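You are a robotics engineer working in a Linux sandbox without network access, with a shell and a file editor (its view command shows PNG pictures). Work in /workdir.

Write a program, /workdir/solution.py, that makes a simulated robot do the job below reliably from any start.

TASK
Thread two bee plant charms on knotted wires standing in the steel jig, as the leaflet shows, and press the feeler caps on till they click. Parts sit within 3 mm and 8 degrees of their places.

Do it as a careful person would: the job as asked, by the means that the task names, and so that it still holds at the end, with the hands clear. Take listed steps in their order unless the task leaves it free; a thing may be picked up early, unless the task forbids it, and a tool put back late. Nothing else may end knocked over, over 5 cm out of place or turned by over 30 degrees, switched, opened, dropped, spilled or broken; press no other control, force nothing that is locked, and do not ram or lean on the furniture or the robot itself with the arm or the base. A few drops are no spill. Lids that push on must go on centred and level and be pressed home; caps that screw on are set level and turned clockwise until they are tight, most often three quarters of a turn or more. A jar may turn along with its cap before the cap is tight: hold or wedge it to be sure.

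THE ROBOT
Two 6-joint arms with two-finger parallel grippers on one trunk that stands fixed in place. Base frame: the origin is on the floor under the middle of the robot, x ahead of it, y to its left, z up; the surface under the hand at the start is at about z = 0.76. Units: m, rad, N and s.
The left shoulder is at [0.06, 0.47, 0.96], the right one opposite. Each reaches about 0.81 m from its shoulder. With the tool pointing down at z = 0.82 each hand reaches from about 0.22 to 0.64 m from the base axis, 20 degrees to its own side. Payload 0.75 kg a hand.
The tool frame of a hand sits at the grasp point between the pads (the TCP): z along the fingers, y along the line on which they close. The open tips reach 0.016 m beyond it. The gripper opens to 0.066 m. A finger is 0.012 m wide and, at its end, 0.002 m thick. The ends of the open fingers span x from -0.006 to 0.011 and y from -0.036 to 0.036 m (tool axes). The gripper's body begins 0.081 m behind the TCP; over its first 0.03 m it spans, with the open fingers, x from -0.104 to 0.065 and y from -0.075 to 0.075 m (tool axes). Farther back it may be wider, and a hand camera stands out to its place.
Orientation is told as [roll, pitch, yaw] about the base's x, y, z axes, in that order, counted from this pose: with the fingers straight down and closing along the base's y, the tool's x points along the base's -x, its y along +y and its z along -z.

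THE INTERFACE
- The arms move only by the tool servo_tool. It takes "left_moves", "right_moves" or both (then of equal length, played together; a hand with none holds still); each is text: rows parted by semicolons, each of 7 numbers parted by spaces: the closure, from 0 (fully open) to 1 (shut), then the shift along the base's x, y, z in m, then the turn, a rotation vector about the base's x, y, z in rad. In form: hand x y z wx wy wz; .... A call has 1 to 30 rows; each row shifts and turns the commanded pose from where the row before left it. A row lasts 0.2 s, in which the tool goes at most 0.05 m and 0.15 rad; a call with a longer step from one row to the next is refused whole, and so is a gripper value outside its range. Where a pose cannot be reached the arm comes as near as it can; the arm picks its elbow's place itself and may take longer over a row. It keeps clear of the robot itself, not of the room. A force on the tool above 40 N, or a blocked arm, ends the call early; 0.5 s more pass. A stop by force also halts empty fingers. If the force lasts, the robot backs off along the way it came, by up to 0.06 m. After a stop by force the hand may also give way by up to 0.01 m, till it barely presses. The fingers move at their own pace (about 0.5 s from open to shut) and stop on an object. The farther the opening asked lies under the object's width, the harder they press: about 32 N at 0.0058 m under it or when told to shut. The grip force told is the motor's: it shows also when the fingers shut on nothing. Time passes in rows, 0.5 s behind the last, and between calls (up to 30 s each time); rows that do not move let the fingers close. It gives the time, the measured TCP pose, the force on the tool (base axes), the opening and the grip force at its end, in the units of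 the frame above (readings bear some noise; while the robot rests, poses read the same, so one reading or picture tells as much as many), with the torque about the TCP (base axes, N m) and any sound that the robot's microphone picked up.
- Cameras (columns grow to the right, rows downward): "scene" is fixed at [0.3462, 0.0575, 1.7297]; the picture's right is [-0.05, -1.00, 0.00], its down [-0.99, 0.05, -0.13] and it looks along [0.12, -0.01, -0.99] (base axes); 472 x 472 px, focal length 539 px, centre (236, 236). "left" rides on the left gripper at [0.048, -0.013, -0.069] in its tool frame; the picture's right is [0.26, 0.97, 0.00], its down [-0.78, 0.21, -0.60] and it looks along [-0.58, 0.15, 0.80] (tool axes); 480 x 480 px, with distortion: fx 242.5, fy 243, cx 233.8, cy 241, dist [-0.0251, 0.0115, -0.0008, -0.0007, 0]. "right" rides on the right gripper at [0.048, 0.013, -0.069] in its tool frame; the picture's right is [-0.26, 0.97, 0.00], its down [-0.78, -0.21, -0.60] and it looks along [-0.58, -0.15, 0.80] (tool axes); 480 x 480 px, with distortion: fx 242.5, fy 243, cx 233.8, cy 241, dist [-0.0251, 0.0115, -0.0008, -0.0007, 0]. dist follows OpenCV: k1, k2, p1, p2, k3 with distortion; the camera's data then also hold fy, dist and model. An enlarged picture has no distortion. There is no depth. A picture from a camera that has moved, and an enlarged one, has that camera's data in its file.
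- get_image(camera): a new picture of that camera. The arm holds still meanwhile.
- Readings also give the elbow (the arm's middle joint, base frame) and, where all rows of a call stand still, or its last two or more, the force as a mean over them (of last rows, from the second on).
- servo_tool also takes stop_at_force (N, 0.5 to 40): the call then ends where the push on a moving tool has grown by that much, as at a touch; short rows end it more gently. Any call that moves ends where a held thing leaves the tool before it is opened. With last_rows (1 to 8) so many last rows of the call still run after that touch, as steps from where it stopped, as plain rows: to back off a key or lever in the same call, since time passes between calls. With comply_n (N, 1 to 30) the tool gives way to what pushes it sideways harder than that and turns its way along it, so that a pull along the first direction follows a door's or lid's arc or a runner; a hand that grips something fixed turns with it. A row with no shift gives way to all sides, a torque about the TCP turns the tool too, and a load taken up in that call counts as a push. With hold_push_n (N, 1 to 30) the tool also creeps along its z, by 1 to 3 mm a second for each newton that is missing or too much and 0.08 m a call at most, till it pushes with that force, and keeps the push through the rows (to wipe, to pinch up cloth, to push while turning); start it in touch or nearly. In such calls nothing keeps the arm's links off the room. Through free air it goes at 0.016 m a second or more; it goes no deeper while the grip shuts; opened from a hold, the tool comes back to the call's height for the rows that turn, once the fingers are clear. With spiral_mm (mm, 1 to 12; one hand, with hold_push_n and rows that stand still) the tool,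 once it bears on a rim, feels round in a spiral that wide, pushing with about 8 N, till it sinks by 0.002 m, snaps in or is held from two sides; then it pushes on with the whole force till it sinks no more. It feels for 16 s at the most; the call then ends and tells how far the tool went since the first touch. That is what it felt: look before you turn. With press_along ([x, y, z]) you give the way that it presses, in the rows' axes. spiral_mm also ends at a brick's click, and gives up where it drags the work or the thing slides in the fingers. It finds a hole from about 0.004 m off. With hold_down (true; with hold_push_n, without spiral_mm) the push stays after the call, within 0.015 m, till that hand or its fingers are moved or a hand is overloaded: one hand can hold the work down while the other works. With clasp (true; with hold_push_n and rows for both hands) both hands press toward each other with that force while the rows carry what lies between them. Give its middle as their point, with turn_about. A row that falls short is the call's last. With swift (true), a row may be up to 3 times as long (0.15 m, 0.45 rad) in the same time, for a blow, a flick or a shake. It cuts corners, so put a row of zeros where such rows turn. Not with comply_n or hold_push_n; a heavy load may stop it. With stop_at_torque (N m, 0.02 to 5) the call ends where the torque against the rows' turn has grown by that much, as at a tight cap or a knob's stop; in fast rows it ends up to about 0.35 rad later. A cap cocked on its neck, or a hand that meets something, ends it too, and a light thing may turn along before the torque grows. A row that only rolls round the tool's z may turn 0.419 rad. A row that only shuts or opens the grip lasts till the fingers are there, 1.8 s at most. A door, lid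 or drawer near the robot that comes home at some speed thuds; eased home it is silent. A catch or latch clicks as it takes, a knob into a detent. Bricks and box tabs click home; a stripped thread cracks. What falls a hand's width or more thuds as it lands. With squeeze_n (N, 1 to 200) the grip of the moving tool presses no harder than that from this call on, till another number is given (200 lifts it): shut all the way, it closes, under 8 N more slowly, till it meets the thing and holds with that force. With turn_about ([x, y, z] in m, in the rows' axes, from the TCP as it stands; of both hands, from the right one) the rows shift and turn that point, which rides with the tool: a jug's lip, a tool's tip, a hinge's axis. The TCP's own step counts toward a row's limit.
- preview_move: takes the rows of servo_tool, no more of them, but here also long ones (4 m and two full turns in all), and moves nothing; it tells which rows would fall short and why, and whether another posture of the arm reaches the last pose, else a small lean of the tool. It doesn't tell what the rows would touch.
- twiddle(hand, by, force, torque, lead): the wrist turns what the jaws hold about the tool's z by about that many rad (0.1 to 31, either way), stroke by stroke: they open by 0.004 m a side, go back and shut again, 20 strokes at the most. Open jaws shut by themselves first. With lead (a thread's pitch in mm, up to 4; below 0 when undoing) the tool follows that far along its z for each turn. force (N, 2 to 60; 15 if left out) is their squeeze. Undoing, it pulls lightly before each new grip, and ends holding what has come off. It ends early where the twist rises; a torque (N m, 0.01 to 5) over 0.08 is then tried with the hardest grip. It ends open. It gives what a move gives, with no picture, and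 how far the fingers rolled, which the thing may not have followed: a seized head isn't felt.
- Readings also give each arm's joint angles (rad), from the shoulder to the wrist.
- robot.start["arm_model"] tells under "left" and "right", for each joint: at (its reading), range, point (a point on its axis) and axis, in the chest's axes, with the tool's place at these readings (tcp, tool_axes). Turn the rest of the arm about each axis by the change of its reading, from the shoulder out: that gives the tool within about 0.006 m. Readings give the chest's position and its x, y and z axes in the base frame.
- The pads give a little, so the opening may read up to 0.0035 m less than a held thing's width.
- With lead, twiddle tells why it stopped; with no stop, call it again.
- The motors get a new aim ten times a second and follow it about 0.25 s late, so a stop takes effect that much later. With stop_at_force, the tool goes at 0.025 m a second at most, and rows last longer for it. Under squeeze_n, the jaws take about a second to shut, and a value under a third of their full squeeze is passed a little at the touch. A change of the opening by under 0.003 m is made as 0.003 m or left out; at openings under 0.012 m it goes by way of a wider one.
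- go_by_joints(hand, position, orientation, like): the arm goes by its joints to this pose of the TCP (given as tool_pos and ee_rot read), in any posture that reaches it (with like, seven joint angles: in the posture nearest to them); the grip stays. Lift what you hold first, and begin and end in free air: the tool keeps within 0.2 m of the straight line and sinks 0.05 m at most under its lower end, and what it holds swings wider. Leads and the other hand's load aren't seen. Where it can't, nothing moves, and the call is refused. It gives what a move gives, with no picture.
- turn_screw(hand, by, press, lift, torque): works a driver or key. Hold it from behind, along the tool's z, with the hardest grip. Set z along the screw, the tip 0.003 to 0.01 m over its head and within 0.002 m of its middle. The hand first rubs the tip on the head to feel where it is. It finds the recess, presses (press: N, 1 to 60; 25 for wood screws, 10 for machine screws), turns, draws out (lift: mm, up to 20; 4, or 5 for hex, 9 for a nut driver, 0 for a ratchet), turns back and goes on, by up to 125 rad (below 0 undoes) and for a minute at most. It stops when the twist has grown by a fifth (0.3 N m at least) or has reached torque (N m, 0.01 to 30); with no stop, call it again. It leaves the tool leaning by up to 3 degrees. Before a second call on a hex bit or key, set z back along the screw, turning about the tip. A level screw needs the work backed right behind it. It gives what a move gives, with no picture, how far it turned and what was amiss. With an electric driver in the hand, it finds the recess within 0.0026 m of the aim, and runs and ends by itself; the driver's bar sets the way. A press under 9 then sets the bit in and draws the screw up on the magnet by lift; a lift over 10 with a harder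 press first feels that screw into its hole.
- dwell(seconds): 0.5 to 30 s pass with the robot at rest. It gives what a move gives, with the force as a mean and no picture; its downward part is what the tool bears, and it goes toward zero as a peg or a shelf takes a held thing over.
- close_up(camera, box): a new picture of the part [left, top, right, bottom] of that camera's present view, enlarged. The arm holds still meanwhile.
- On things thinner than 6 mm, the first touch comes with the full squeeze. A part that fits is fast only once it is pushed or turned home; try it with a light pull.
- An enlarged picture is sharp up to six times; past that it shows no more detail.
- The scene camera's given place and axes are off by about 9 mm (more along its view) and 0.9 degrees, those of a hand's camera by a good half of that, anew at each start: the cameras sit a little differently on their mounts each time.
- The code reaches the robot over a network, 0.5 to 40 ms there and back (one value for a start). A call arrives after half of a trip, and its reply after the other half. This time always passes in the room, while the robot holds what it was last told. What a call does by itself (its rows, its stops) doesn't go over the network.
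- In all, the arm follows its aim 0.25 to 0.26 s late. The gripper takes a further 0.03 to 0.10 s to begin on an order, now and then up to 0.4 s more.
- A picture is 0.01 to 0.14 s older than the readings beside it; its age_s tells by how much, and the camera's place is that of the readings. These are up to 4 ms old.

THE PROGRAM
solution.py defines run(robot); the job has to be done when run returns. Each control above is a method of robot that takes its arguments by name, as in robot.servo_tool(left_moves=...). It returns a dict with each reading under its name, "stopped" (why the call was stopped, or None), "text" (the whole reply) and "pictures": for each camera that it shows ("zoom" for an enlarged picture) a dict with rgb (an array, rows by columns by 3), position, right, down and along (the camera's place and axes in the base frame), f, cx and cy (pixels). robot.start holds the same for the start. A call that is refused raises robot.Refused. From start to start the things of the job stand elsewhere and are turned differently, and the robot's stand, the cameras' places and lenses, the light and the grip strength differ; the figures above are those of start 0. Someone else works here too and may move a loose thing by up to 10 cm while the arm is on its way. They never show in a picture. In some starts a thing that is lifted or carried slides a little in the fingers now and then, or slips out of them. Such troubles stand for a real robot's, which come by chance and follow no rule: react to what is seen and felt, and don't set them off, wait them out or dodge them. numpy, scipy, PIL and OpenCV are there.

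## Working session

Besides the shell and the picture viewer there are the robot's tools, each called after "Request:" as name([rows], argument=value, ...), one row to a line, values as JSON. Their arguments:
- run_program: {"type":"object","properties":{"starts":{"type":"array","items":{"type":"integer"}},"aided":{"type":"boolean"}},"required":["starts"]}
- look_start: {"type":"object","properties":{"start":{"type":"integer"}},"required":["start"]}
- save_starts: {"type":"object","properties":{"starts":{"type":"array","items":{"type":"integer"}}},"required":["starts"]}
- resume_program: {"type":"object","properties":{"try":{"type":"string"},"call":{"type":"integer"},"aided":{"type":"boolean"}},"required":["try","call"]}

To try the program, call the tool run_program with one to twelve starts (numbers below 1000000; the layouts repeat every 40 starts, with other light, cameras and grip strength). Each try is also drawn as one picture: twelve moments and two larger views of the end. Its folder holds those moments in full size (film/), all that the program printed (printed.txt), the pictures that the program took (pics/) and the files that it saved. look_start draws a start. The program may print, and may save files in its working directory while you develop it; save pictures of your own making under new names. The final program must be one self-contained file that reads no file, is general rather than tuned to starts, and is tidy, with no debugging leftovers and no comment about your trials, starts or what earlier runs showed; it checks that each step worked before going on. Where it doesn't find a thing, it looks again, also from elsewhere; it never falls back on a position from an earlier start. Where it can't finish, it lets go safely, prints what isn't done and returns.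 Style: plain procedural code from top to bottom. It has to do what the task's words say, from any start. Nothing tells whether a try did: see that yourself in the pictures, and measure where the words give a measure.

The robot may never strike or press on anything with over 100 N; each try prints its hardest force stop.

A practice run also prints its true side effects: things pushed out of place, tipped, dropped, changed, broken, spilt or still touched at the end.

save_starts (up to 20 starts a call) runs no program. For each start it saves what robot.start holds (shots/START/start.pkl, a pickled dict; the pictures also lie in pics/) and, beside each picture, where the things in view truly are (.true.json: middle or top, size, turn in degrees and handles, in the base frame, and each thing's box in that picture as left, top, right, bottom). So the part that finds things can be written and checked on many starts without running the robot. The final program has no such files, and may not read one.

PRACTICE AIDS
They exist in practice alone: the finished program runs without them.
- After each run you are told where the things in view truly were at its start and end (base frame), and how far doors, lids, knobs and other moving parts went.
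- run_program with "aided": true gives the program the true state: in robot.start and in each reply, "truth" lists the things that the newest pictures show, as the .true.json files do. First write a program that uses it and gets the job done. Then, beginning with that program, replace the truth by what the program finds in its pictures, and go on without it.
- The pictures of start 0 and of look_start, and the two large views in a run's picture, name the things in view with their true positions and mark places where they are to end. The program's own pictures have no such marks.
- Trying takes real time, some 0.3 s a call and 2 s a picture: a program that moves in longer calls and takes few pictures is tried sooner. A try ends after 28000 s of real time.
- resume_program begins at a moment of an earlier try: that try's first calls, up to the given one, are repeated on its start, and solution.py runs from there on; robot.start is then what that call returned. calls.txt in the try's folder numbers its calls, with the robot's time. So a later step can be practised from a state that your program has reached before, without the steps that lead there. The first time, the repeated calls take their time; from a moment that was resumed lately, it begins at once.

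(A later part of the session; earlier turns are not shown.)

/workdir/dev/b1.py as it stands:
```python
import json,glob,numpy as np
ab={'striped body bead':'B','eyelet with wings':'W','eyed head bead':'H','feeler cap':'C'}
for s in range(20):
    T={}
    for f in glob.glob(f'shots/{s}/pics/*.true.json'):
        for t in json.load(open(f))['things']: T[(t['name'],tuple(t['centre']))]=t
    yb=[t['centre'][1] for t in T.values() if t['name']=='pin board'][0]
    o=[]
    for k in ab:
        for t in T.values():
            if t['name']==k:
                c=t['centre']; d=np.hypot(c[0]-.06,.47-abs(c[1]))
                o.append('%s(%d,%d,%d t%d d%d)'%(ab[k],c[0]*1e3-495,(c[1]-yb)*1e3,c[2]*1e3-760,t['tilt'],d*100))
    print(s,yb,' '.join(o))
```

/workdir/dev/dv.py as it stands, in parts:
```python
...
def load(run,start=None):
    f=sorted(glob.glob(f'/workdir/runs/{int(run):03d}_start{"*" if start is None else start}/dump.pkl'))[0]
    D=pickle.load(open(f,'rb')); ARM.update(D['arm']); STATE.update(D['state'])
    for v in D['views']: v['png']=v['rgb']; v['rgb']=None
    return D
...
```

```bash
cd /workdir; cat src/50_handle.py; cat src/dev_hooks.py; cat dev/x5.py; cat dev/xh.py
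```

```text
# ---------------------------------------------------------------- looking at parts, taking and threading them

SURE = 0.55  # the edge score from which a fit is believed


def middle_of(thing):
    return carry(thing["pose"], dict(wire=np.mean(KNOT), wings=3, cap=5).get(thing["kind"], 0) * UP)


def span_of(thing):
    return dict(wire=75, wings=72, cap=40).get(thing["kind"], 34) + 2 * thing.get("doubt", 0)


def look_from_elsewhere(hand, thing, views, elevations=(25, 75), facing=np.zeros(3)):
    """One more close picture of a thing, from a side that the given views don't cover; None if there is no such place."""
    at = middle_of(thing)
    joints, cameras = viewpoints(hand, at, (115, 190), elevations, span_of(thing) * 0.6, [thing])
    sides = unit(cameras - at)
    cost = 0.35 * effort(hand, joints) + length(cameras - at) / 80 - sides @ facing
    for view in views:
        cost += 4 * np.exp(5 * (np.abs(sides @ unit(view["pose"][:3, 3] - at)) - 1))
    for choice in np.argsort(cost)[:40:10]:
        if travel(hand, joints[choice]):
            return look(hand, at, span_of(thing))
    return None


def nearer_hand(place):
    return "left" if carry(inverse(ARM["left"]["base"]), place)[1] > 0 else "right"


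def inspect(thing):
    """Finds the exact pose of a thing that lies about where it is thought to be."""
    hand, views = nearer_hand(thing["pose"][:3, 3]), []
    park(OTHER[hand])
    for count in range(3 if thing["kind"] == "head" else 2):
        view = look_from_elsewhere(hand, thing, views, (20, 75) if thing["kind"] != "wire" else (5, 35))
        views += [view] if view else []
    if thing["kind"] == "wire":
        fit = fit_wire(thing, views, [0.4] * len(views), 0.025, 2)
    else:
        fit = identify(thing["kind"], thing["pose"][:3, 3], views, [0.5] * len(views), (thing["doubt"] + 2, thing["doubt"] + 2, 4), [thing])
    mark(views, thing["kind"], fit); log("inspect", thing["kind"], show(fit["pose"]), round(fit["score"], 2))  #DEV
    thing.update(pose=fit["pose"], doubt=0, views=views)
    return fit["score"] > SURE


def fit_wire(wire, views, slacks, lean, spread, without=()):
    """The pose of a standing wire, which may have leant over by some angle since it was last seen."""
    foot, fits = wire["pose"] @ shift([0, 0, 12 - WIRE]), []
    for angle, size in [(0, 0)] + [(angle, size) for size in (lean / 2, lean) for angle in np.arange(8) * np.pi / 4 + size]:
        guess = foot @ spin(2, angle) @ spin(1, size) @ spin(2, -angle) @ shift([0, 0, WIRE - 12])
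        fits.append(refine("wire", guess, views, slacks, (0.008, 0.008, 0.001, spread, spread, 0.7), [wire, *without], (0.8, 0.6, 0.4, 0.3)))
    return max(fits, key=lambda fit: fit["evidence"])


def refit(thing, views, slacks, reach=2.0, turn=0.1):
    """The pose of a thing that may have shifted by up to reach since it was last seen."""
    kind, pose = thing["kind"], thing["pose"]
    if kind == "wire":
        shifts = [pose] + [shift(place) @ pose for place in turned([(0, reach / 2), (0, reach)], 6)]
        fit = max((refine(kind, guess, views, slacks, (turn / 4, turn / 4, 0.001, reach, reach, reach), [thing]) for guess in shifts), key=lambda fit: fit["evidence"])
    else:
        guesses = [pose] + search(kind, [pose], views, (reach,) * 3, [thing], ((1, turn),))
        fit = max((refine(kind, guess, views, slacks, (turn,) * 3 + (reach / 2,) * 3, [thing]) for guess in guesses), key=lambda fit: fit["evidence"])
    mark(views, kind, fit); log("  refit", kind, show(fit["pose"]), twist_between(pose, fit["pose"]) * [57, 57, 57, 1, 1, 1], round(fit["score"], 2), round(fit["evidence"]))  #DEV
    return fit


def rise(hand, height, careful=0.0):
    """Lifts the tool straight up, the first part of the way in small steps."""
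    start = tool_pose(hand)
    if careful:
        glide(hand, PAD, carry(start, PAD) + careful * UP, 4, 2)
    return straight(hand, shift(height * UP) @ start)


def take(hand, thing, grip, opening, squeeze):
    """Picks a thing up with a grip. False if it isn't there or isn't held."""
    kind, arm = thing["kind"], ARM[hand]
    set_fingers(hand, opening)
    away = UP if kind != "wire" else unit((thing["pose"] @ inverse(grip))[:3, 2] * [-1, -1, -0.5])
    if not travel(hand, joints_for(hand, shift(32 * away) @ thing["pose"] @ inverse(grip))):
        return False
    views = thing["views"][-2:]
    for height in (20, 0):
        view = look(hand, middle_of(thing), span_of(thing))
        fit = refit(thing, views + [view], [0.7] * len(views) + [0.02], 2.5 if height else 1.2, 0.04)
        thing["pose"] = fit["pose"]
        if height:
            straight(hand, shift(height * away) @ thing["pose"] @ inverse(grip))
            glide(hand, PAD, carry(thing["pose"] @ inverse(grip), PAD) + 9 * away, 4, 2, -away)
    point = carry(inverse(thing["pose"] @ inverse(grip)), middle_of(thing) if kind == "wire" else thing["pose"][:3, 3])
    miss = glide(hand, point, carry(thing["pose"] @ inverse(grip), point), 3.0, 0.8, -away)
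    log("  at grip", kind, carry(inverse(tool_pose(hand)), carry(thing["pose"] @ inverse(grip), point)) - point)  #DEV
    set_fingers(hand, 0, squeeze)
    thing["grip"], arm["held"] = inverse(tool_pose(hand)) @ thing["pose"], thing
    log("  shut", arm["opening"], STATE["reply"][hand + "_finger_force"])  #DEV
    rise(hand, 45 if kind == "wire" else 32, 28 if kind == "wire" else 8)
    thing["pose"] = tool_pose(hand) @ thing["grip"]
    fit = refit(thing, [look(hand, middle_of(thing), span_of(thing))], [0.02], 1.5, 0.1)
    thing["pose"], thing["grip"] = fit["pose"], inverse(tool_pose(hand)) @ fit["pose"]
    return fit["score"] > SURE


def watch(hand, at, thing):
    """Brings a hand's camera to a place from which it sees what the other hand holds and the point below it."""
    holder = OTHER[hand]
    joints, cameras = viewpoints(hand, at - 6 * UP, (120, 210), (0, 35), 30, STATE["things"], 9000)
    sides = unit(cameras - at)
    own = unit(camera_pose(holder)[:3, 3] - at)
    cost = 0.2 * effort(hand, joints) + length(cameras - at) / 100 + 1.5 * sides[:, 2] + 2 * (unit(sides[:, :2]) @ unit(own[:2])) ** 2
    solids = screens(dict(camera=hand, arms={holder: (ARM[holder]["joints"], ARM[holder]["opening"])}), [thing])
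    marks = np.vstack([carry(thing["pose"], SHAPES[thing["kind"]]["pieces"][0][0][::7]) if thing["kind"] != "wire" else at, at + np.outer([-3, 0, 3], UP)])
    for choice in np.argsort(cost)[:150]:
        blocked = hidden(cameras[choice], marks, solids).any(1)
        cost[choice] += 4 * blocked[:-3].mean() + 3 * blocked[-3:].mean() - 100
    return any(travel(hand, joints[choice]) for choice in np.argsort(cost)[:20:5])


def corrected(views, fit):
    """The views, each shifted by the offset that a fit found for it."""
    return [dict(view, centre=view["centre"] + offset * scale_at(view, fit["pose"][:3, 3])) for view, offset in zip(views, fit["offsets"])]


def measure(hand, thing, wire, reach):
    """Looks with both hands and updates the grip of the held part and the pose of the wire below it."""
    thing["pose"] = tool_pose(hand) @ thing["grip"]
    at = (middle_of(thing) + wire["pose"][:3, 3]) / 2 - 4 * UP
    views = [look(camera, at, span_of(thing) + 14) for camera in (hand, OTHER[hand])]
    for view in views:
        view["centre"] = view["centre"] + thing.get("offsets", {}).get(view["camera"], 0) * scale_at(view, at)
    fit = refit(thing, views, [0.02, reach / 2], reach, 0.08)
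    thing["offsets"] = {view["camera"]: offset + thing.get("offsets", {}).get(view["camera"], 0) for view, offset in zip(views, fit["offsets"])}
    thing["pose"], thing["grip"] = fit["pose"], inverse(tool_pose(hand)) @ fit["pose"]
    views = corrected(views, fit)
    found = fit_wire(wire, views, [0.02, 0.02], reach / 100, 1)
    mark(views, "wire", found); log("  wire", show(found["pose"]), round(found["score"], 2), round(found["evidence"]), "offset", thing["offsets"][OTHER[hand]])  #DEV
    wire["pose"] = found["pose"]


def upright(place, turn):
    return shift(place) @ spin(2, turn)


def press(hand, tip):
    """Presses straight down, ever harder, until there is a click."""
    arm = ARM[hand]
    start, force = carry(tool_pose(hand), tip), 0
    for _ in range(14):
        place, per_joint = tip_slopes(hand, tip)
        back = arm["base"][:3, :3].T @ (start - place) * [0.6, 0.6, 0]
        aim = arm["aim"] + per_joint @ (-3.0 * UP) / STIFFNESS + np.linalg.solve(jacobian(hand, arm["aim"]), np.r_[0, 0, 0, back])
        done = send_aims(hand, np.linspace(arm["aim"], aim, 3)[1:])
        log("   press", carry(tool_pose(hand), tip) - start, STATE["reply"][hand + "_force"], STATE["reply"][hand + "_torque"], show(tool_pose(hand) @ arm["held"]["grip"]))  #DEV
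        look(OTHER[hand], start, 50)  #DEV
        if not done or "click" in STATE["reply"]["text"] or STATE["reply"][hand + "_force"][2] > 30:
            break
    log(STATE["reply"]["text"][-600:])  #DEV
    relax(hand)


def enter(hand, thing, wire, turn):
    """Brings the held part's hole down over the wire's top, anew each time that it comes to bear on it."""
    mouth = PROFILES[thing["kind"]][0][0] * UP
    for _ in range(8):
        straight(hand, upright(wire["pose"][:3, 3] + 14 * UP - mouth, turn) @ inverse(thing["grip"]))
        glide(hand, carry(thing["grip"], mouth), wire["pose"][:3, 3] + 6 * UP, 3, 1.5, -UP)
        measure(hand, thing, wire, 1.2)
        glide(hand, carry(thing["grip"], mouth), wire["pose"][:3, 3] - 5 * UP, 2.5, 1.5, -UP)
        measure(hand, thing, wire, 2.0)
        place = carry(inverse(wire["pose"]), carry(thing["pose"], mouth))
        log("  in", place, STATE["reply"][hand + "_force"])  #DEV
        if place[2] < -1.5 and length(place[:2]) < 2.2:
            return True
        glide(hand, carry(thing["grip"], mouth), wire["pose"][:3, 3] + 6 * UP, 4, 2, UP)
    return False


def thread(hand, thing, wire, hole, turn, stop=None):
    kind, arm = thing["kind"], ARM[hand]
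    mouth = PROFILES[kind][0][0] * UP
    thing["offsets"] = {}
    if not travel(hand, joints_for(hand, upright(wire["pose"][:3, 3] + 22 * UP - mouth, turn) @ inverse(thing["grip"]))):
        return False
    thing["pose"] = tool_pose(hand) @ thing["grip"]
    release = SEATS[kind] + (12 if kind in ROUND else 1.5)
    arm["sweep"] = [joints_for(hand, upright([*HOLES[hole], z], turn) @ inverse(thing["grip"])) for z in np.linspace(release, 175, 4)]
    arm["sweep"] = [q for q in arm["sweep"] if not np.isnan(q[0])]
    log("  watching", watch(OTHER[hand], wire["pose"][:3, 3] + 7 * UP, thing))
    arm["sweep"] = []
    measure(hand, thing, wire, 3.0)
    log("  entered", enter(hand, thing, wire, turn))
    if kind == "cap":
        press(hand, thing["grip"][:3, 3])
        measure(hand, thing, wire, 2.0)
    else:
        goal = carry(wire["pose"], (release - WIRE_TOP) * UP) + (wire["pose"][:3, 2] - UP) * (release - JIG_TOP) * -0.5
        log("  lowered", glide(hand, thing["grip"][:3, 3], goal, 5, 1.5, -UP))
    log("  seated", show(tool_pose(hand) @ thing["grip"]), STATE["reply"][hand + "_force"])  #DEV
    thing["pose"] = tool_pose(hand) @ thing["grip"]
    look(OTHER[hand], middle_of(thing), 80)
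    let_go(hand, thing, WIRE_TOP + 25 - thing["pose"][2, 3])
    thing["pose"] = upright([*HOLES[hole], SEATS[kind]], turn)
    fit = refit(thing, [look(OTHER[hand], middle_of(thing), 80), look(hand, middle_of(thing), 80)], [0.7, 0.7], 2.5, 0.15)
    log("  left", show(fit["pose"]), round(fit["score"], 2))
    return True


def let_go(hand, thing, height, spare=6):
    if pushed(hand, 4):
        relax(hand)
    set_fingers(hand, ARM[hand]["opening"] + spare)
    ARM[hand]["held"] = None
    rise(hand, height, 8)


def stand_wire(hand, wire, hole, turn):
    end = np.array([0, 0, -WIRE])
    mouth = np.r_[HOLES[hole], JIG_TOP]
    if not travel(hand, joints_for(hand, upright(mouth + 22 * UP - end, turn) @ inverse(wire["grip"]))):
        return False
    wire["pose"] = tool_pose(hand) @ wire["grip"]
    ARM[hand]["sweep"] = [joints_for(hand, shift(-z * UP) @ tool_pose(hand)) for z in (22, 46)]
    watch(OTHER[hand], mouth + 12 * UP, wire)
    ARM[hand]["sweep"] = []
    views = [look(camera, mouth + 35 * UP, 85) for camera in (hand, OTHER[hand])]
    fit = refit(wire, views, [0.02, 1.0], 2.0, 0.15)
    wire["grip"] = inverse(tool_pose(hand)) @ fit["pose"]
    straight(hand, upright(mouth + 12 * UP - end, turn) @ inverse(wire["grip"]))
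    tip = carry(wire["grip"], end)
    glide(hand, tip, mouth + 4 * UP, 3, 1.5, -UP)
    for camera in (hand, OTHER[hand]): look(camera, mouth + 5 * UP, 30)
    glide(hand, tip, mouth - 22 * UP, 3, 1.5, -UP)
    look(OTHER[hand], mouth + 30 * UP, 85)
    wire["pose"] = tool_pose(hand) @ wire["grip"]
    set_fingers(hand, ARM[hand]["opening"] + 10)
    ARM[hand]["held"] = None
    straight(hand, shift(32 * unit(tool_pose(hand)[:3, 2] * [-1, -1, -0.5])) @ tool_pose(hand))
    wire["pose"] = upright([*HOLES[hole], WIRE_TOP], turn)
    views = [look(OTHER[hand], mouth + 50 * UP, 110), look(hand, mouth + 50 * UP, 100)]
    fit = fit_wire(wire, views, [0.7, 0.7], 0.03, 2)
    mark(views, "wire", fit); log("  stands", show(fit["pose"]), round(fit["score"], 2))  #DEV
    wire["pose"] = fit["pose"]
    return True
import pickle, time
np.set_printoptions(precision=2, suppress=True, linewidth=200, legacy="1.25")
TRACE, VIEWS, LOGF = [], [], []
def log(*a):
    LOGF.append("%6.1f v%d " % (STATE["reply"]["clock"] if "reply" in STATE else 0, len(VIEWS)) + " ".join(str(x) for x in a))
    open("log.txt", "w").write("\n".join(LOGF) + "\n")
def keep(view, **more):
    v = dict(view, rgb=cv2.imencode(".png", np.uint8(view["rgb"]))[1], clock=STATE["reply"]["clock"], **more)
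    v["cal"] = {h: {k: ARM[h][k] for k in ("base", "offsets", "mount")} for h in HANDS}
    view["n"] = v["n"] = len(VIEWS)
    VIEWS.append(v)
def dump(**more):
    pickle.dump(dict(views=VIEWS, trace=TRACE, arm=ARM, state={k: v for k, v in STATE.items() if k not in ("robot", "reply")}, **more), open("dump.pkl", "wb"))

def note(hand, reply):
    import re
    if reply["stopped"]: log("STOPPED", hand, reply["stopped"])
    new = set(reply) - STATE.setdefault("keys", set(reply)); STATE["keys"] |= new
    if new: log("KEYS", {k: reply[k] for k in new})
    m = re.findall(r"[^.\n]*(?:click|thud|sound|hear|short)[^.\n]*", reply["text"])
    if m: log("TEXT", m)
def show(pose):
    return "%s yaw %.1f tilt %.1f" % (pose[:3, 3], np.degrees(np.arctan2(pose[1, 0], pose[0, 0])), np.degrees(np.arccos(np.clip(pose[2, 2], -1, 1))))
def mark(views, kind, fit):
    for v, o in zip(views, fit["offsets"]):
        if "n" in v: VIEWS[v["n"]].setdefault("marks", []).append((kind, fit["pose"], o + (v["centre"] - VIEWS[v["n"]]["centre"]) / scale_at(v, fit["pose"][:3, 3]), fit["score"]))
def realign(view, pose):
    VIEWS[view["n"]]["pose"] = pose
def keep_map(grid, votes):
    STATE["maps"] = STATE.get("maps", 0) + 1
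    cv2.imwrite("map%d.png" % STATE["maps"], np.uint8(np.clip(votes[..., [2, 0, 1]] * 300, 0, 255)))
KIND={'tail bead':'tail','collar bead':'collar','striped body bead':'body','eyed head bead':'head','eyelet with wings':'wings','feeler cap':'cap','knotted twin wire':'wire'}
def from_truth(robot):
    truth(); r = robot.get_image(camera="scene"); things = []
    for t in r["truth"]:
        if t["name"] in KIND:
            c = np.array(t["centre"]) * 1e3 - STATE["tb"]; k = KIND[t["name"]]
            if k == "wire": c = np.array([54, 95 * np.sign(c[1]), 133.3])
            things.append(dict(kind=k, pose=shift(c), doubt=dict(wire=2, cap=7, wings=7).get(k, 2)))
    STATE["things"] = things
def do(kind, hole, wires, squeeze=10, which=None):
    cands = [t for t in STATE["things"] if t["kind"] == kind and "hole" not in t]
    thing = max(cands, key=lambda t: t["pose"][1, 3] * HOLES[hole][1] + (t["pose"][2, 3] > 8) * 1e6 * (kind == "wings")) if which is None else cands[which]
    log("=====", kind, hole)
    inspect(thing)
    grips = make_grips(kind, thing["pose"]); best = []
    t0 = time.process_time()
    for hand in HANDS:
        obs = np.vstack([bench()] + [thing_boxes(t) for t in STATE["things"] if t is not thing])
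        a, openings = pick_cost(hand, kind, thing["pose"], grips, obs)
        obs = np.vstack([bench()] + [thing_boxes(t) for t in STATE["things"] if t is not thing and not (t.get("hole") == hole and t["kind"] == "wire")])
        b, turns = thread_cost(hand, kind, hole, grips, obs)
        c = a + b + grips["cost"]; i = c.argmin(); best.append((c[i], hand, i, openings[i], turns[i], a[i], b[i], np.isfinite(a).sum(), np.isfinite(b).sum()))
    log(best, time.process_time() - t0)
    c, hand, i, opening, turn = min(best)[:5]
    if not np.isfinite(c):
        return do(kind, hole, wires, squeeze, [t is thing for t in cands].index(False)) if which is None else False
    park(OTHER[hand]); T = thing["pose"] @ inverse(grips["grip"][i]); log("tool z", T[:3, 2], "x", T[:3, 0], "width", grips["width"][i])
    ok = take(hand, thing, grips["grip"][i], opening, 200 if kind == "cap" else 15 if grips["width"][i] < 50 else 6)
    log("took", ok)
    if kind == "wire": stand_wire(hand, thing, hole, turn); wires[hole] = thing
    else: thread(hand, thing, wires[hole], hole, turn)
    thing["hole"] = hole
    dump()
    return hand, thing
def run(robot):
    try:
        boot(robot); from_truth(robot); wires = {}
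        for kind in ORDER: do(kind, 0, wires)
    finally: dump()
def go(hand, *a):
    q = joints_for(hand, pointing(*a))
    if np.isnan(q[0]): log("unreachable", hand, a); return False
    return travel(hand, q)
def boot(robot):
    wake(robot)
    for h in HANDS: park(h)
    for h in HANDS:
        calibrate_arm(h)
        park(h)
def truth(name=None):
    tr = STATE["reply"].get("truth", [])
    b = STATE.setdefault("tb", [np.array(t["centre"]) * 1e3 * [1, 1, 0] + [0, 0, 760] for t in STATE["robot"].start["truth"] if t["name"] == "pin board"][0])
    return [(t["name"], np.array(t["centre"]) * 1e3 - b, t.get("yaw"), t.get("tilt")) for t in tr if name is None or name in t["name"]]
def ttruth(name):
    STATE["robot"].get_image(camera="scene")
    r = STATE["robot"].get_image(camera="scene")
    return [(t["name"], (np.array(t["centre"]) * 1e3 - STATE["tb"]), t.get("yaw"), t.get("tilt")) for t in r.get("truth", []) if name in t["name"]]
```

View /workdir/dev/leaf_l.png

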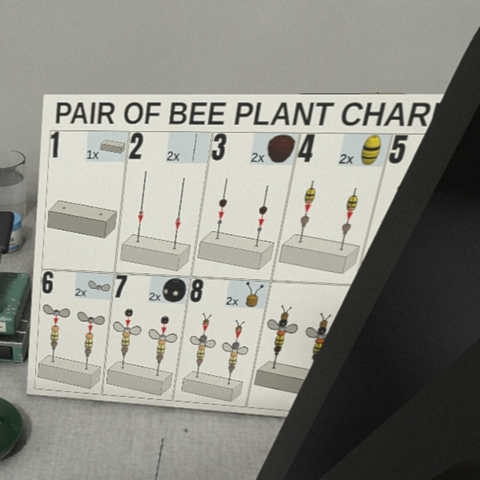

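View /workdir/start0/pics/000_scene.png

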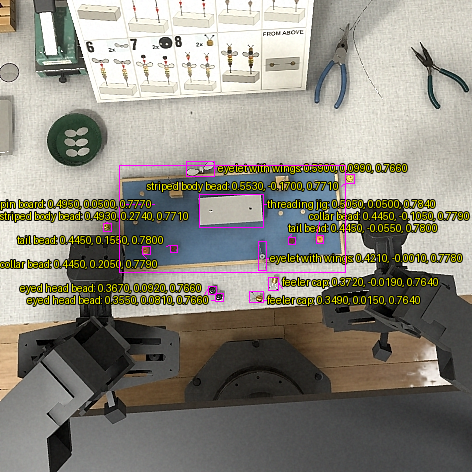

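```bash
cd /workdir; python dev/b1.py | head -80; cat dev/s1.py; cat dev/dv.py
```

```text
0 0.05 B(58,-220,11 t0 d57) B(-2,224,11 t0 d47) W(-74,-51,18 t3 d59) W(95,49,6 t108 d64) H(-140,31,6 t0 d48) H(-128,41,6 t0 d48) C(-146,-35,4 t105 d53) C(-123,-69,4 t105 d54)
1 -0.05 B(-140,138,11 t0 d48) B(21,221,11 t0 d54) W(-95,212,9 t0 d45) W(-116,-102,9 t0 d45) H(-144,15,6 t0 d52) H(-20,167,16 t0 d54) C(-101,-34,4 t105 d51) C(93,135,6 t87 d65)
2 -0.05 B(94,-130,11 t0 d60) B(-110,184,11 t0 d46) W(-132,-20,9 t0 d50) W(-97,-13,4 t111 d52) H(-145,29,6 t0 d53) H(-103,76,6 t0 d55) C(-117,-119,4 t105 d43) C(-123,125,4 t105 d50)
3 -0.05 B(-101,115,7 t85 d52) B(-10,-186,21 t0 d48) W(-132,119,9 t0 d50) W(-108,-59,4 t90 d48) H(17,-138,16 t0 d53) H(-140,48,6 t99 d55) C(-5,100,14 t105 d60) C(36,-189,14 t107 d52)
4 0.05 B(-75,222,7 t95 d41) B(8,-255,11 t0 d51) W(-99,-3,4 t90 d54) W(-64,-225,9 t0 d47) H(-131,-55,6 t0 d55) H(103,31,6 t180 d66) C(-79,-71,14 t113 d57) C(-136,104,4 t105 d43)
5 -0.05 B(-20,-122,21 t0 d51) B(76,124,21 t0 d64) W(68,28,19 t0 d67) W(-56,-216,9 t0 d43) H(-92,236,6 t0 d44) H(26,-163,16 t0 d52) C(31,212,4 t105 d55) C(-149,25,4 t105 d52)
6 -0.05 B(-111,-185,11 t0 d40) B(-84,-138,20 t0 d45) W(96,134,4 t90 d65) W(-95,25,5 t111 d56) H(-55,-48,16 t0 d53) H(-131,-2,6 t0 d51) C(74,235,4 t105 d58) C(76,-48,14 t105 d63)
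7 0.05 B(-111,116,11 t0 d44) B(65,32,21 t0 d63) W(-128,206,9 t0 d37) W(96,-159,6 t101 d64) H(-137,-28,6 t81 d53) H(-105,51,6 t0 d49) C(-91,-86,7 t83 d55) C(-137,12,4 t105 d50)
8 -0.05 B(98,64,7 t85 d70) B(-16,-145,21 t0 d50) W(-79,231,9 t0 d45) W(-69,10,19 t1 d56) H(-115,160,6 t0 d48) H(-148,-82,6 t0 d44) C(-141,111,4 t105 d50) C(-119,-39,4 t105 d49)
9 0.05 B(-139,6,11 t0 d50) B(69,-212,11 t0 d59) W(0,192,14 t90 d49) W(66,168,14 t90 d56) H(68,-14,16 t0 d66) H(-33,-246,6 t0 d48) C(-130,-126,4 t105 d49) C(95,-154,7 t80 d64)
10 -0.05 B(68,60,21 t0 d68) B(75,-18,21 t0 d64) W(-109,154,4 t90 d49) W(-115,10,4 t116 d53) H(35,243,6 t0 d54) H(31,-156,16 t0 d53) C(-96,73,6 t87 d56) C(-133,-180,4 t105 d38)
11 0.05 B(39,190,21 t0 d52) B(96,136,7 t93 d60) W(-76,90,19 t0 d48) W(76,-23,18 t2 d67) H(125,-209,6 t0 d64) H(25,-227,6 t0 d54) C(-90,-65,7 t79 d57) C(-77,-238,4 t105 d45)
12 -0.05 B(66,144,21 t0 d62) B(20,170,21 t0 d57) W(77,26,18 t18 d67) W(-9,-230,4 t116 d46) H(-74,11,16 t0 d56) H(-120,-57,6 t0 d47) C(-94,207,4 t105 d46) C(-70,-238,4 t105 d40)
13 -0.05 B(-40,257,11 t0 d47) B(62,-213,7 t85 d53) W(-92,58,14 t19 d57) W(-146,-1,9 t0 d50) H(-116,-90,6 t0 d45) H(69,2,16 t0 d65) C(-114,234,4 t105 d42) C(68,-63,14 t105 d61)
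14 -0.05 B(71,68,21 t0 d67) B(-109,-92,11 t0 d46) W(-97,225,9 t0 d44) W(-113,-52,9 t0 d48) H(-63,184,16 t0 d50) H(-43,-228,6 t0 d43) C(94,-141,6 t86 d59) C(33,-228,4 t105 d50)
15 -0.05 B(-144,-91,11 t0 d43) B(-129,-18,11 t0 d50) W(-71,0,18 t20 d55) W(-133,-203,9 t0 d37) H(-103,70,6 t0 d55) H(-100,-113,6 t0 d45) C(-66,206,7 t83 d48) C(79,-19,14 t112 d65)
16 -0.05 B(-111,192,11 t0 d46) B(-112,150,11 t0 d49) W(-126,-40,9 t0 d48) W(96,-37,5 t110 d65) H(-146,-163,6 t0 d38) H(-45,10,16 t0 d58) C(79,219,4 t105 d59) C(-114,105,4 t105 d52)
17 0.0 B(66,249,11 t0 d54) B(108,-132,7 t95 d63) W(-48,210,7 t102 d46) W(-94,-214,4 t90 d42) H(-150,41,6 t0 d51) H(-114,-155,6 t0 d44) C(-95,13,4 t105 d56) C(-102,-93,4 t105 d50)
18 -0.05 B(84,-128,20 t0 d59) B(108,-188,7 t95 d59) W(-141,-23,9 t0 d49) W(-17,-236,9 t0 d45) H(-62,24,16 t0 d57) H(-124,-198,6 t0 d38) C(-14,139,14 t105 d56) C(91,125,7 t83 d65)
19 0.05 B(96,104,7 t109 d61) B(35,-229,11 t0 d55) W(56,196,17 t14 d53) W(-94,1,6 t106 d53) H(2,213,6 t0 d48) H(-50,66,16 t0 d52) C(60,-132,14 t105 d62) C(-78,-189,14 t110 d48)
from dv import *
import sys,time
rows=[]
for s in (0,3,4,7,13):
    D=load(17,s); STATE['jig']=shift([10,0,0])
    STATE['things']=[dict(kind='wire',pose=shift([54,y,133.3])) for y in (95,-95)]+[dict(kind=k,pose=shift([-50,y*sg,z])) for k,y,z in (('tail',105,20),('collar',155,19)) for sg in (1,-1)]
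    views=[V(D,n) for n in range(16)]
    for v in views: v['pose']=tool_pose(v['camera'],v['arms'][v['camera']][0])@ARM[v['camera']]['mount']
    t=time.time(); grid,m=survey_map(views); print(time.time()-t)
    im=np.uint8(np.clip(m[...,[2,0,1]]*300,0,255)); im=cv2.resize(im,None,fx=2,fy=2)
    for name,c,_,_ in D['tr']:
        if any(k in name for k in ('body','eye','cap')):
            p=(c[:2]-TABLE[0]); cv2.circle(im,(int(p[1]),int(p[0])),20,(255,255,255),1); i,j=np.int32(p/2); print(name[:8],m[i-3:i+4,j-3:j+4].max((0,1)),end=' ')
    rows.append(im)
rows.append(rows[0]*0)
cv2.imwrite('m.png',np.vstack([np.hstack(rows[k:k+2]) for k in (0,2,4)]))
from lib import *
import glob
def load(run,start=None):
    f=sorted(glob.glob(f'/workdir/runs/{int(run):03d}_start{"*" if start is None else start}/dump.pkl'))[0]
    D=pickle.load(open(f,'rb')); ARM.update(D['arm']); STATE.update(D['state'])
    for v in D['views']: v['png']=v['rgb']; v['rgb']=None
    return D
def V(D,n):
    v=dict(D['views'][n]); v['rgb']=np.float32(cv2.imdecode(v['png'],1)); return v
def img(v,gamma=1): return np.ascontiguousarray(np.uint8(255*(v['rgb'][...,::-1]/255)**gamma))
def dots(im,uv,col=(0,0,255),r=1):
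    for u in np.reshape(uv,(-1,2)):
        if np.isfinite(u).all() and abs(u).max()<5000: cv2.circle(im,tuple(np.int32(u*16)),r*16 if r>=1 else int(r*16),col,-1,cv2.LINE_AA,4)
def sheet(ims,n=4,labels=None,flip=True,size=480,f='/workdir/dev/m.png'):
    W=np.zeros((size*((len(ims)+n-1)//n),size*min(n,len(ims)),3),'uint8')
    for k,i in enumerate(ims):
        i=cv2.resize(i,(size,size),interpolation=cv2.INTER_AREA); i=np.ascontiguousarray(i[::-1,::-1]) if flip else i
        if labels is not None: cv2.putText(i,str(labels[k]),(3,14),0,0.45,(0,0,0),3); cv2.putText(i,str(labels[k]),(3,14),0,0.45,(0,255,255),1)
        W[size*(k//n):size*(k//n+1),size*(k%n):size*(k%n+1)]=i
    cv2.imwrite(f,W)
def rect(v,origin,ex,ez,half,size=640,gamma=0.8,step=2):
    g=(np.arange(size)+0.5)/size*2*half-half
    P=origin+g[None,:,None]*ex-g[:,None,None]*ez
    im=sample(v['rgb'],project(v,P)); im=np.ascontiguousarray(np.uint8(255*(im[...,::-1].clip(0,255)/255)**gamma))
    for a in range(-int(half)//step*step,int(half)+1,step):
        for b in range(-int(half)//step*step,int(half)+1,step):
            cv2.circle(im,(int((a+half)/2/half*size),int((b+half)/2/half*size)),2 if a==0 or b==0 else 1,(0,0,255) if a%10 or b%10 else (0,255,0),-1)
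    return im
if __name__=='__main__':
    import sys
    D=load(sys.argv[1],sys.argv[2]); ns=eval(sys.argv[3]); g=float(sys.argv[4]) if len(sys.argv)>4 else 1; sz=int(sys.argv[5]) if len(sys.argv)>5 else 480
    ns=[n for n in ns if n<len(D['views'])]; STATE['things']=[]
    def marked(n):
        v=V(D,n); im=img(v,g)
        for h in HANDS: ARM[h].update(v['cal'][h])
        last={}
        for kind,T,o,sc in v.get('marks',[]): last.setdefault(kind,(T,o))
        for kind,(T,o) in last.items():
            px=outline(v,SHAPES[kind],T,screens(v),0.7)[1]; dots(im,px+o*scale_at(v,T[:3,3]),(0,0,255) if kind!='wire' else (0,255,0),1)
        return im
    sheet([marked(n) for n in ns],1920//sz,labels=list(ns),size=sz)
```

```bash
cd /workdir; cat dev/b1.py; ls shots | head -30; ls shots/4 shots/4/pics; python - <<'E'
import json,glob
for s in (4,10):
    t=json.load(open(glob.glob(f'shots/{s}/pics/*scene.true.json')[0]))
    for x in (t if isinstance(t,list) else t['things']):
        if any(k in x['name'] for k in ('wings','cap','head','body')): print(x)
E
ls runs; python - <<'E'
import pickle
for k in ('cap','wings','head'):
    d=pickle.load(open(f'/workdir/dev/fits_{k}.pkl','rb')); print(k,type(d),len(d)); 
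    print(list(d.items())[0] if isinstance(d,dict) else d[0])
E
```

```text
import json,glob,numpy as np
ab={'striped body bead':'B','eyelet with wings':'W','eyed head bead':'H','feeler cap':'C'}
for s in range(20):
    T={}
    for f in glob.glob(f'shots/{s}/pics/*.true.json'):
        for t in json.load(open(f))['things']: T[(t['name'],tuple(t['centre']))]=t
    yb=[t['centre'][1] for t in T.values() if t['name']=='pin board'][0]
    o=[]
    for k in ab:
        for t in T.values():
            if t['name']==k:
                c=t['centre']; d=np.hypot(c[0]-.06,.47-abs(c[1]))
                o.append('%s(%d,%d,%d t%d d%d)'%(ab[k],c[0]*1e3-495,(c[1]-yb)*1e3,c[2]*1e3-760,t['tilt'],d*100))
    print(s,yb,' '.join(o))
0
1
10
11
12
13
14
15
16
17
18
19
2
3
4
5
6
7
8
9
shots/4:
pics
start.pkl

shots/4/pics:
000_left.json
000_left.png
000_left.true.json
000_right.json
000_right.png
000_right.true.json
000_scene.json
000_scene.png
000_scene.true.json
{'name': 'striped body bead', 'centre': [0.42, 0.272, 0.767], 'size': [0.014, 0.014, 0.022], 'yaw': -5.0, 'tilt': 95, 'foot_top_z': [0.756, 0.777], 'box': [214, 418, 231, 435]}
{'name': 'eyelet with wings', 'centre': [0.396, 0.047, 0.764], 'size': [0.056, 0.009, 0.018], 'yaw': 74.0, 'tilt': 90, 'foot_top_z': [0.756, 0.773], 'box': [326, 320, 359, 344]}
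{'name': 'eyed head bead', 'centre': [0.364, -0.005, 0.766], 'size': [0.014, 0.014, 0.012], 'yaw': 176.0, 'tilt': 0, 'foot_top_z': [0.76, 0.772], 'box': [377, 316, 387, 326]}
{'name': 'striped body bead', 'centre': [0.503, -0.205, 0.771], 'size': [0.014, 0.014, 0.022], 'yaw': 179.0, 'tilt': 0, 'foot_top_z': [0.76, 0.782], 'box': [370, 209, 375, 221]}
{'name': 'eyelet with wings', 'centre': [0.431, -0.176, 0.769], 'size': [0.056, 0.009, 0.018], 'yaw': -138.0, 'tilt': 0, 'foot_top_z': [0.76, 0.778], 'box': [385, 238, 417, 247]}
{'name': 'eyed head bead', 'centre': [0.598, 0.081, 0.766], 'size': [0.014, 0.014, 0.012], 'yaw': 22.0, 'tilt': 180, 'foot_top_z': [0.76, 0.772], 'box': [215, 274, 224, 283]}
{'name': 'feeler cap', 'centre': [0.416, -0.021, 0.774], 'size': [0.02, 0.011, 0.024], 'yaw': -75.0, 'tilt': 113, 'foot_top_z': [0.763, 0.784], 'box': [349, 288, 365, 303]}
{'name': 'feeler cap', 'centre': [0.359, 0.154, 0.764], 'size': [0.02, 0.011, 0.024], 'yaw': 147.0, 'tilt': 105, 'foot_top_z': [0.756, 0.773], 'box': [309, 386, 330, 403]}
{'name': 'striped body bead', 'centre': [0.563, 0.01, 0.781], 'size': [0.014, 0.014, 0.022], 'yaw': 119.0, 'tilt': 0, 'foot_top_z': [0.77, 0.792], 'box': [254, 227, 263, 240]}
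{'name': 'eyelet with wings', 'centre': [0.386, 0.104, 0.764], 'size': [0.056, 0.009, 0.018], 'yaw': -33.0, 'tilt': 90, 'foot_top_z': [0.756, 0.773], 'box': [117, 241, 151, 251]}
{'name': 'eyed head bead', 'centre': [0.53, 0.193, 0.766], 'size': [0.014, 0.014, 0.012], 'yaw': 40.0, 'tilt': 0, 'foot_top_z': [0.76, 0.772], 'box': [184, 187, 192, 194]}
{'name': 'striped body bead', 'centre': [0.57, -0.068, 0.781], 'size': [0.014, 0.014, 0.022], 'yaw': -11.0, 'tilt': 0, 'foot_top_z': [0.77, 0.792], 'box': [285, 253, 295, 267]}
{'name': 'eyelet with wings', 'centre': [0.38, -0.04, 0.764], 'size': [0.056, 0.009, 0.018], 'yaw': -38.0, 'tilt': 116, 'foot_top_z': [0.756, 0.772], 'box': [152, 296, 190, 310]}
{'name': 'eyed head bead', 'centre': [0.526, -0.207, 0.776], 'size': [0.014, 0.014, 0.012], 'yaw': 50.0, 'tilt': 0, 'foot_top_z': [0.77, 0.782], 'box': [318, 328, 329, 339]}
{'name': 'feeler cap', 'centre': [0.399, 0.023, 0.766], 'size': [0.02, 0.011, 0.024], 'yaw': 98.0, 'tilt': 87, 'foot_top_z': [0.755, 0.777], 'box': [156, 268, 172, 279]}
{'name': 'feeler cap', 'centre': [0.362, -0.23, 0.764], 'size': [0.02, 0.011, 0.024], 'yaw': 168.0, 'tilt': 105, 'foot_top_z': [0.756, 0.773], 'box': [218, 398, 234, 416]}
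002_start1
003_start0
004_start0
005_start0
006_start0
006_start3
007_start0
007_start2
007_start3
008_start0
009_start0
009_start5
010_start0
011_start0
012_start0
013_start0
013_start3
014_start0
015_start2
016_start2
017_start0
017_start13
017_start3
017_start4
017_start7
018_start2
019_start2
020_start1
020_start2
020_start4
020_start6
021_start6
022_start6
023_start1
023_start2
024_start1
024_start10
024_start17
024_start3
024_start4
024_start9
cap <class 'list'> 10
(0, [17, 18, 19, 20, 21], {'pose': array([[ 1.96318295e-03,  9.31635320e-01,  3.63389291e-01,
        -1.47867754e+02],
       [ 3.19363984e-01, -3.44944064e-01,  8.82621232e-01,
        -4.13086920e+01],
       [ 9.47630092e-01,  1.14320705e-01, -2.98207956e-01,
         6.76644418e+00],
       [ 0.00000000e+00,  0.00000000e+00,  0.00000000e+00,
         1.00000000e+00]]), 'score': np.float64(0.7111128764682755), 'evidence': np.float64(155.9268917868876), 'offsets': array([[-0.87452975, -0.4238712 ],
       [-0.66852026, -0.29145574],
       [-0.36131872,  0.07240508]]), 'covariance': array([[ 5.81240238e-05,  5.08340319e-05, -1.71962395e-05,
        -3.76734802e-06,  2.95194308e-04, -2.48880922e-04],
       [ 5.08340319e-05,  8.59982541e-05, -2.90155372e-05,
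         3.41964177e-05,  4.45614837e-05, -1.80186751e-04],
       [-1.71962395e-05, -2.90155372e-05,  3.23723832e-05,
         1.24760631e-04,  3.98280519e-04,  3.44750977e-05],
       [-3.76734802e-06,  3.41964177e-05,  1.24760631e-04,
         9.90076026e-02, -2.58693415e-03, -1.86677067e-02],
       [ 2.95194308e-04,  4.45614837e-05,  3.98280519e-04,
        -2.58693415e-03,  8.66621486e-02,  2.18107419e-04],
       [-2.48880922e-04, -1.80186751e-04,  3.44750977e-05,
        -1.86677067e-02,  2.18107419e-04,  8.43163900e-02]])})
wings <class 'list'> 10
(0, [39, 40, 41, 42, 43], {'pose': array([[-3.22640120e-01, -3.34659047e-01,  8.85385044e-01,
         9.30038409e+01],
       [-8.63495334e-03,  9.36410881e-01,  3.50799229e-01,
         4.87872273e+01],
       [-9.46482325e-01,  1.05536647e-01, -3.05013484e-01,
         8.72169761e+00],
       [ 0.00000000e+00,  0.00000000e+00,  0.00000000e+00,
         1.00000000e+00]]), 'score': np.float64(0.8305705853151417), 'evidence': np.float64(317.3236556652799), 'offsets': array([[-1.12180634, -0.44117628],
       [ 0.18210532, -0.18290045],
       [ 0.38967655, -0.45128484]]), 'covariance': array([[ 1.45255553e-05, -2.34851320e-06,  3.15263890e-06,
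        -1.84937278e-04,  2.39679501e-04, -1.83388328e-04],
       [-2.34851320e-06,  2.19288082e-05,  2.09308080e-06,
        -6.20972718e-04,  8.85086007e-06,  4.43110616e-04],
       [ 3.15263890e-06,  2.09308080e-06,  3.26179797e-06,
         6.15315267e-05,  1.23243607e-04, -2.45888981e-05],
       [-1.84937278e-04, -6.20972718e-04,  6.15315267e-05,
         7.99238959e-02,  1.80433887e-02, -4.09049564e-02],
       [ 2.39679501e-04,  8.85086007e-06,  1.23243607e-04,
         1.80433887e-02,  5.86646499e-02, -3.03511196e-02],
       [-1.83388328e-04,  4.43110616e-04, -2.45888981e-05,
        -4.09049564e-02, -3.03511196e-02,  7.51349270e-02]])})
head <class 'list'> 10
(0, [22, 23, 24], {'pose': array([[ 6.88931050e-01, -7.24790841e-01,  7.22802664e-03,
        -1.39494282e+02],
       [ 7.24823939e-01,  6.88922412e-01, -4.02092619e-03,
         3.05586517e+01],
       [-2.06521907e-03,  8.00918765e-03,  9.99965793e-01,
         6.31205746e+00],
       [ 0.00000000e+00,  0.00000000e+00,  0.00000000e+00,
         1.00000000e+00]]), 'score': np.float64(0.7918910070094786), 'evidence': np.float64(145.5997380748057), 'offsets': array([[ 0.08612592,  0.02870797],
       [ 0.37968481, -0.34849161],
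       [ 0.25770002, -0.24210264]]), 'covariance': array([[ 1.34609699e-04,  1.20202154e-05, -2.36096939e-06,
         3.23323287e-04,  5.76982631e-04,  4.45369852e-04],
       [ 1.20202154e-05,  1.29814145e-04, -2.73053254e-06,
        -5.65579307e-04, -7.19137916e-05, -3.18574529e-04],
       [-2.36096939e-06, -2.73053254e-06,  1.85814890e-04,
        -2.55942539e-04,  7.54533663e-04,  1.32965814e-04],
       [ 3.23323287e-04, -5.65579307e-04, -2.55942539e-04,
         1.14951146e-01,  5.43428508e-03,  5.57346069e-03],
       [ 5.76982631e-04, -7.19137916e-05,  7.54533663e-04,
         5.43428508e-03,  9.19030614e-02,  1.30461011e-02],
       [ 4.45369852e-04, -3.18574529e-04,  1.32965814e-04,
         5.57346069e-03,  1.30461011e-02,  8.55640351e-02]])})
```

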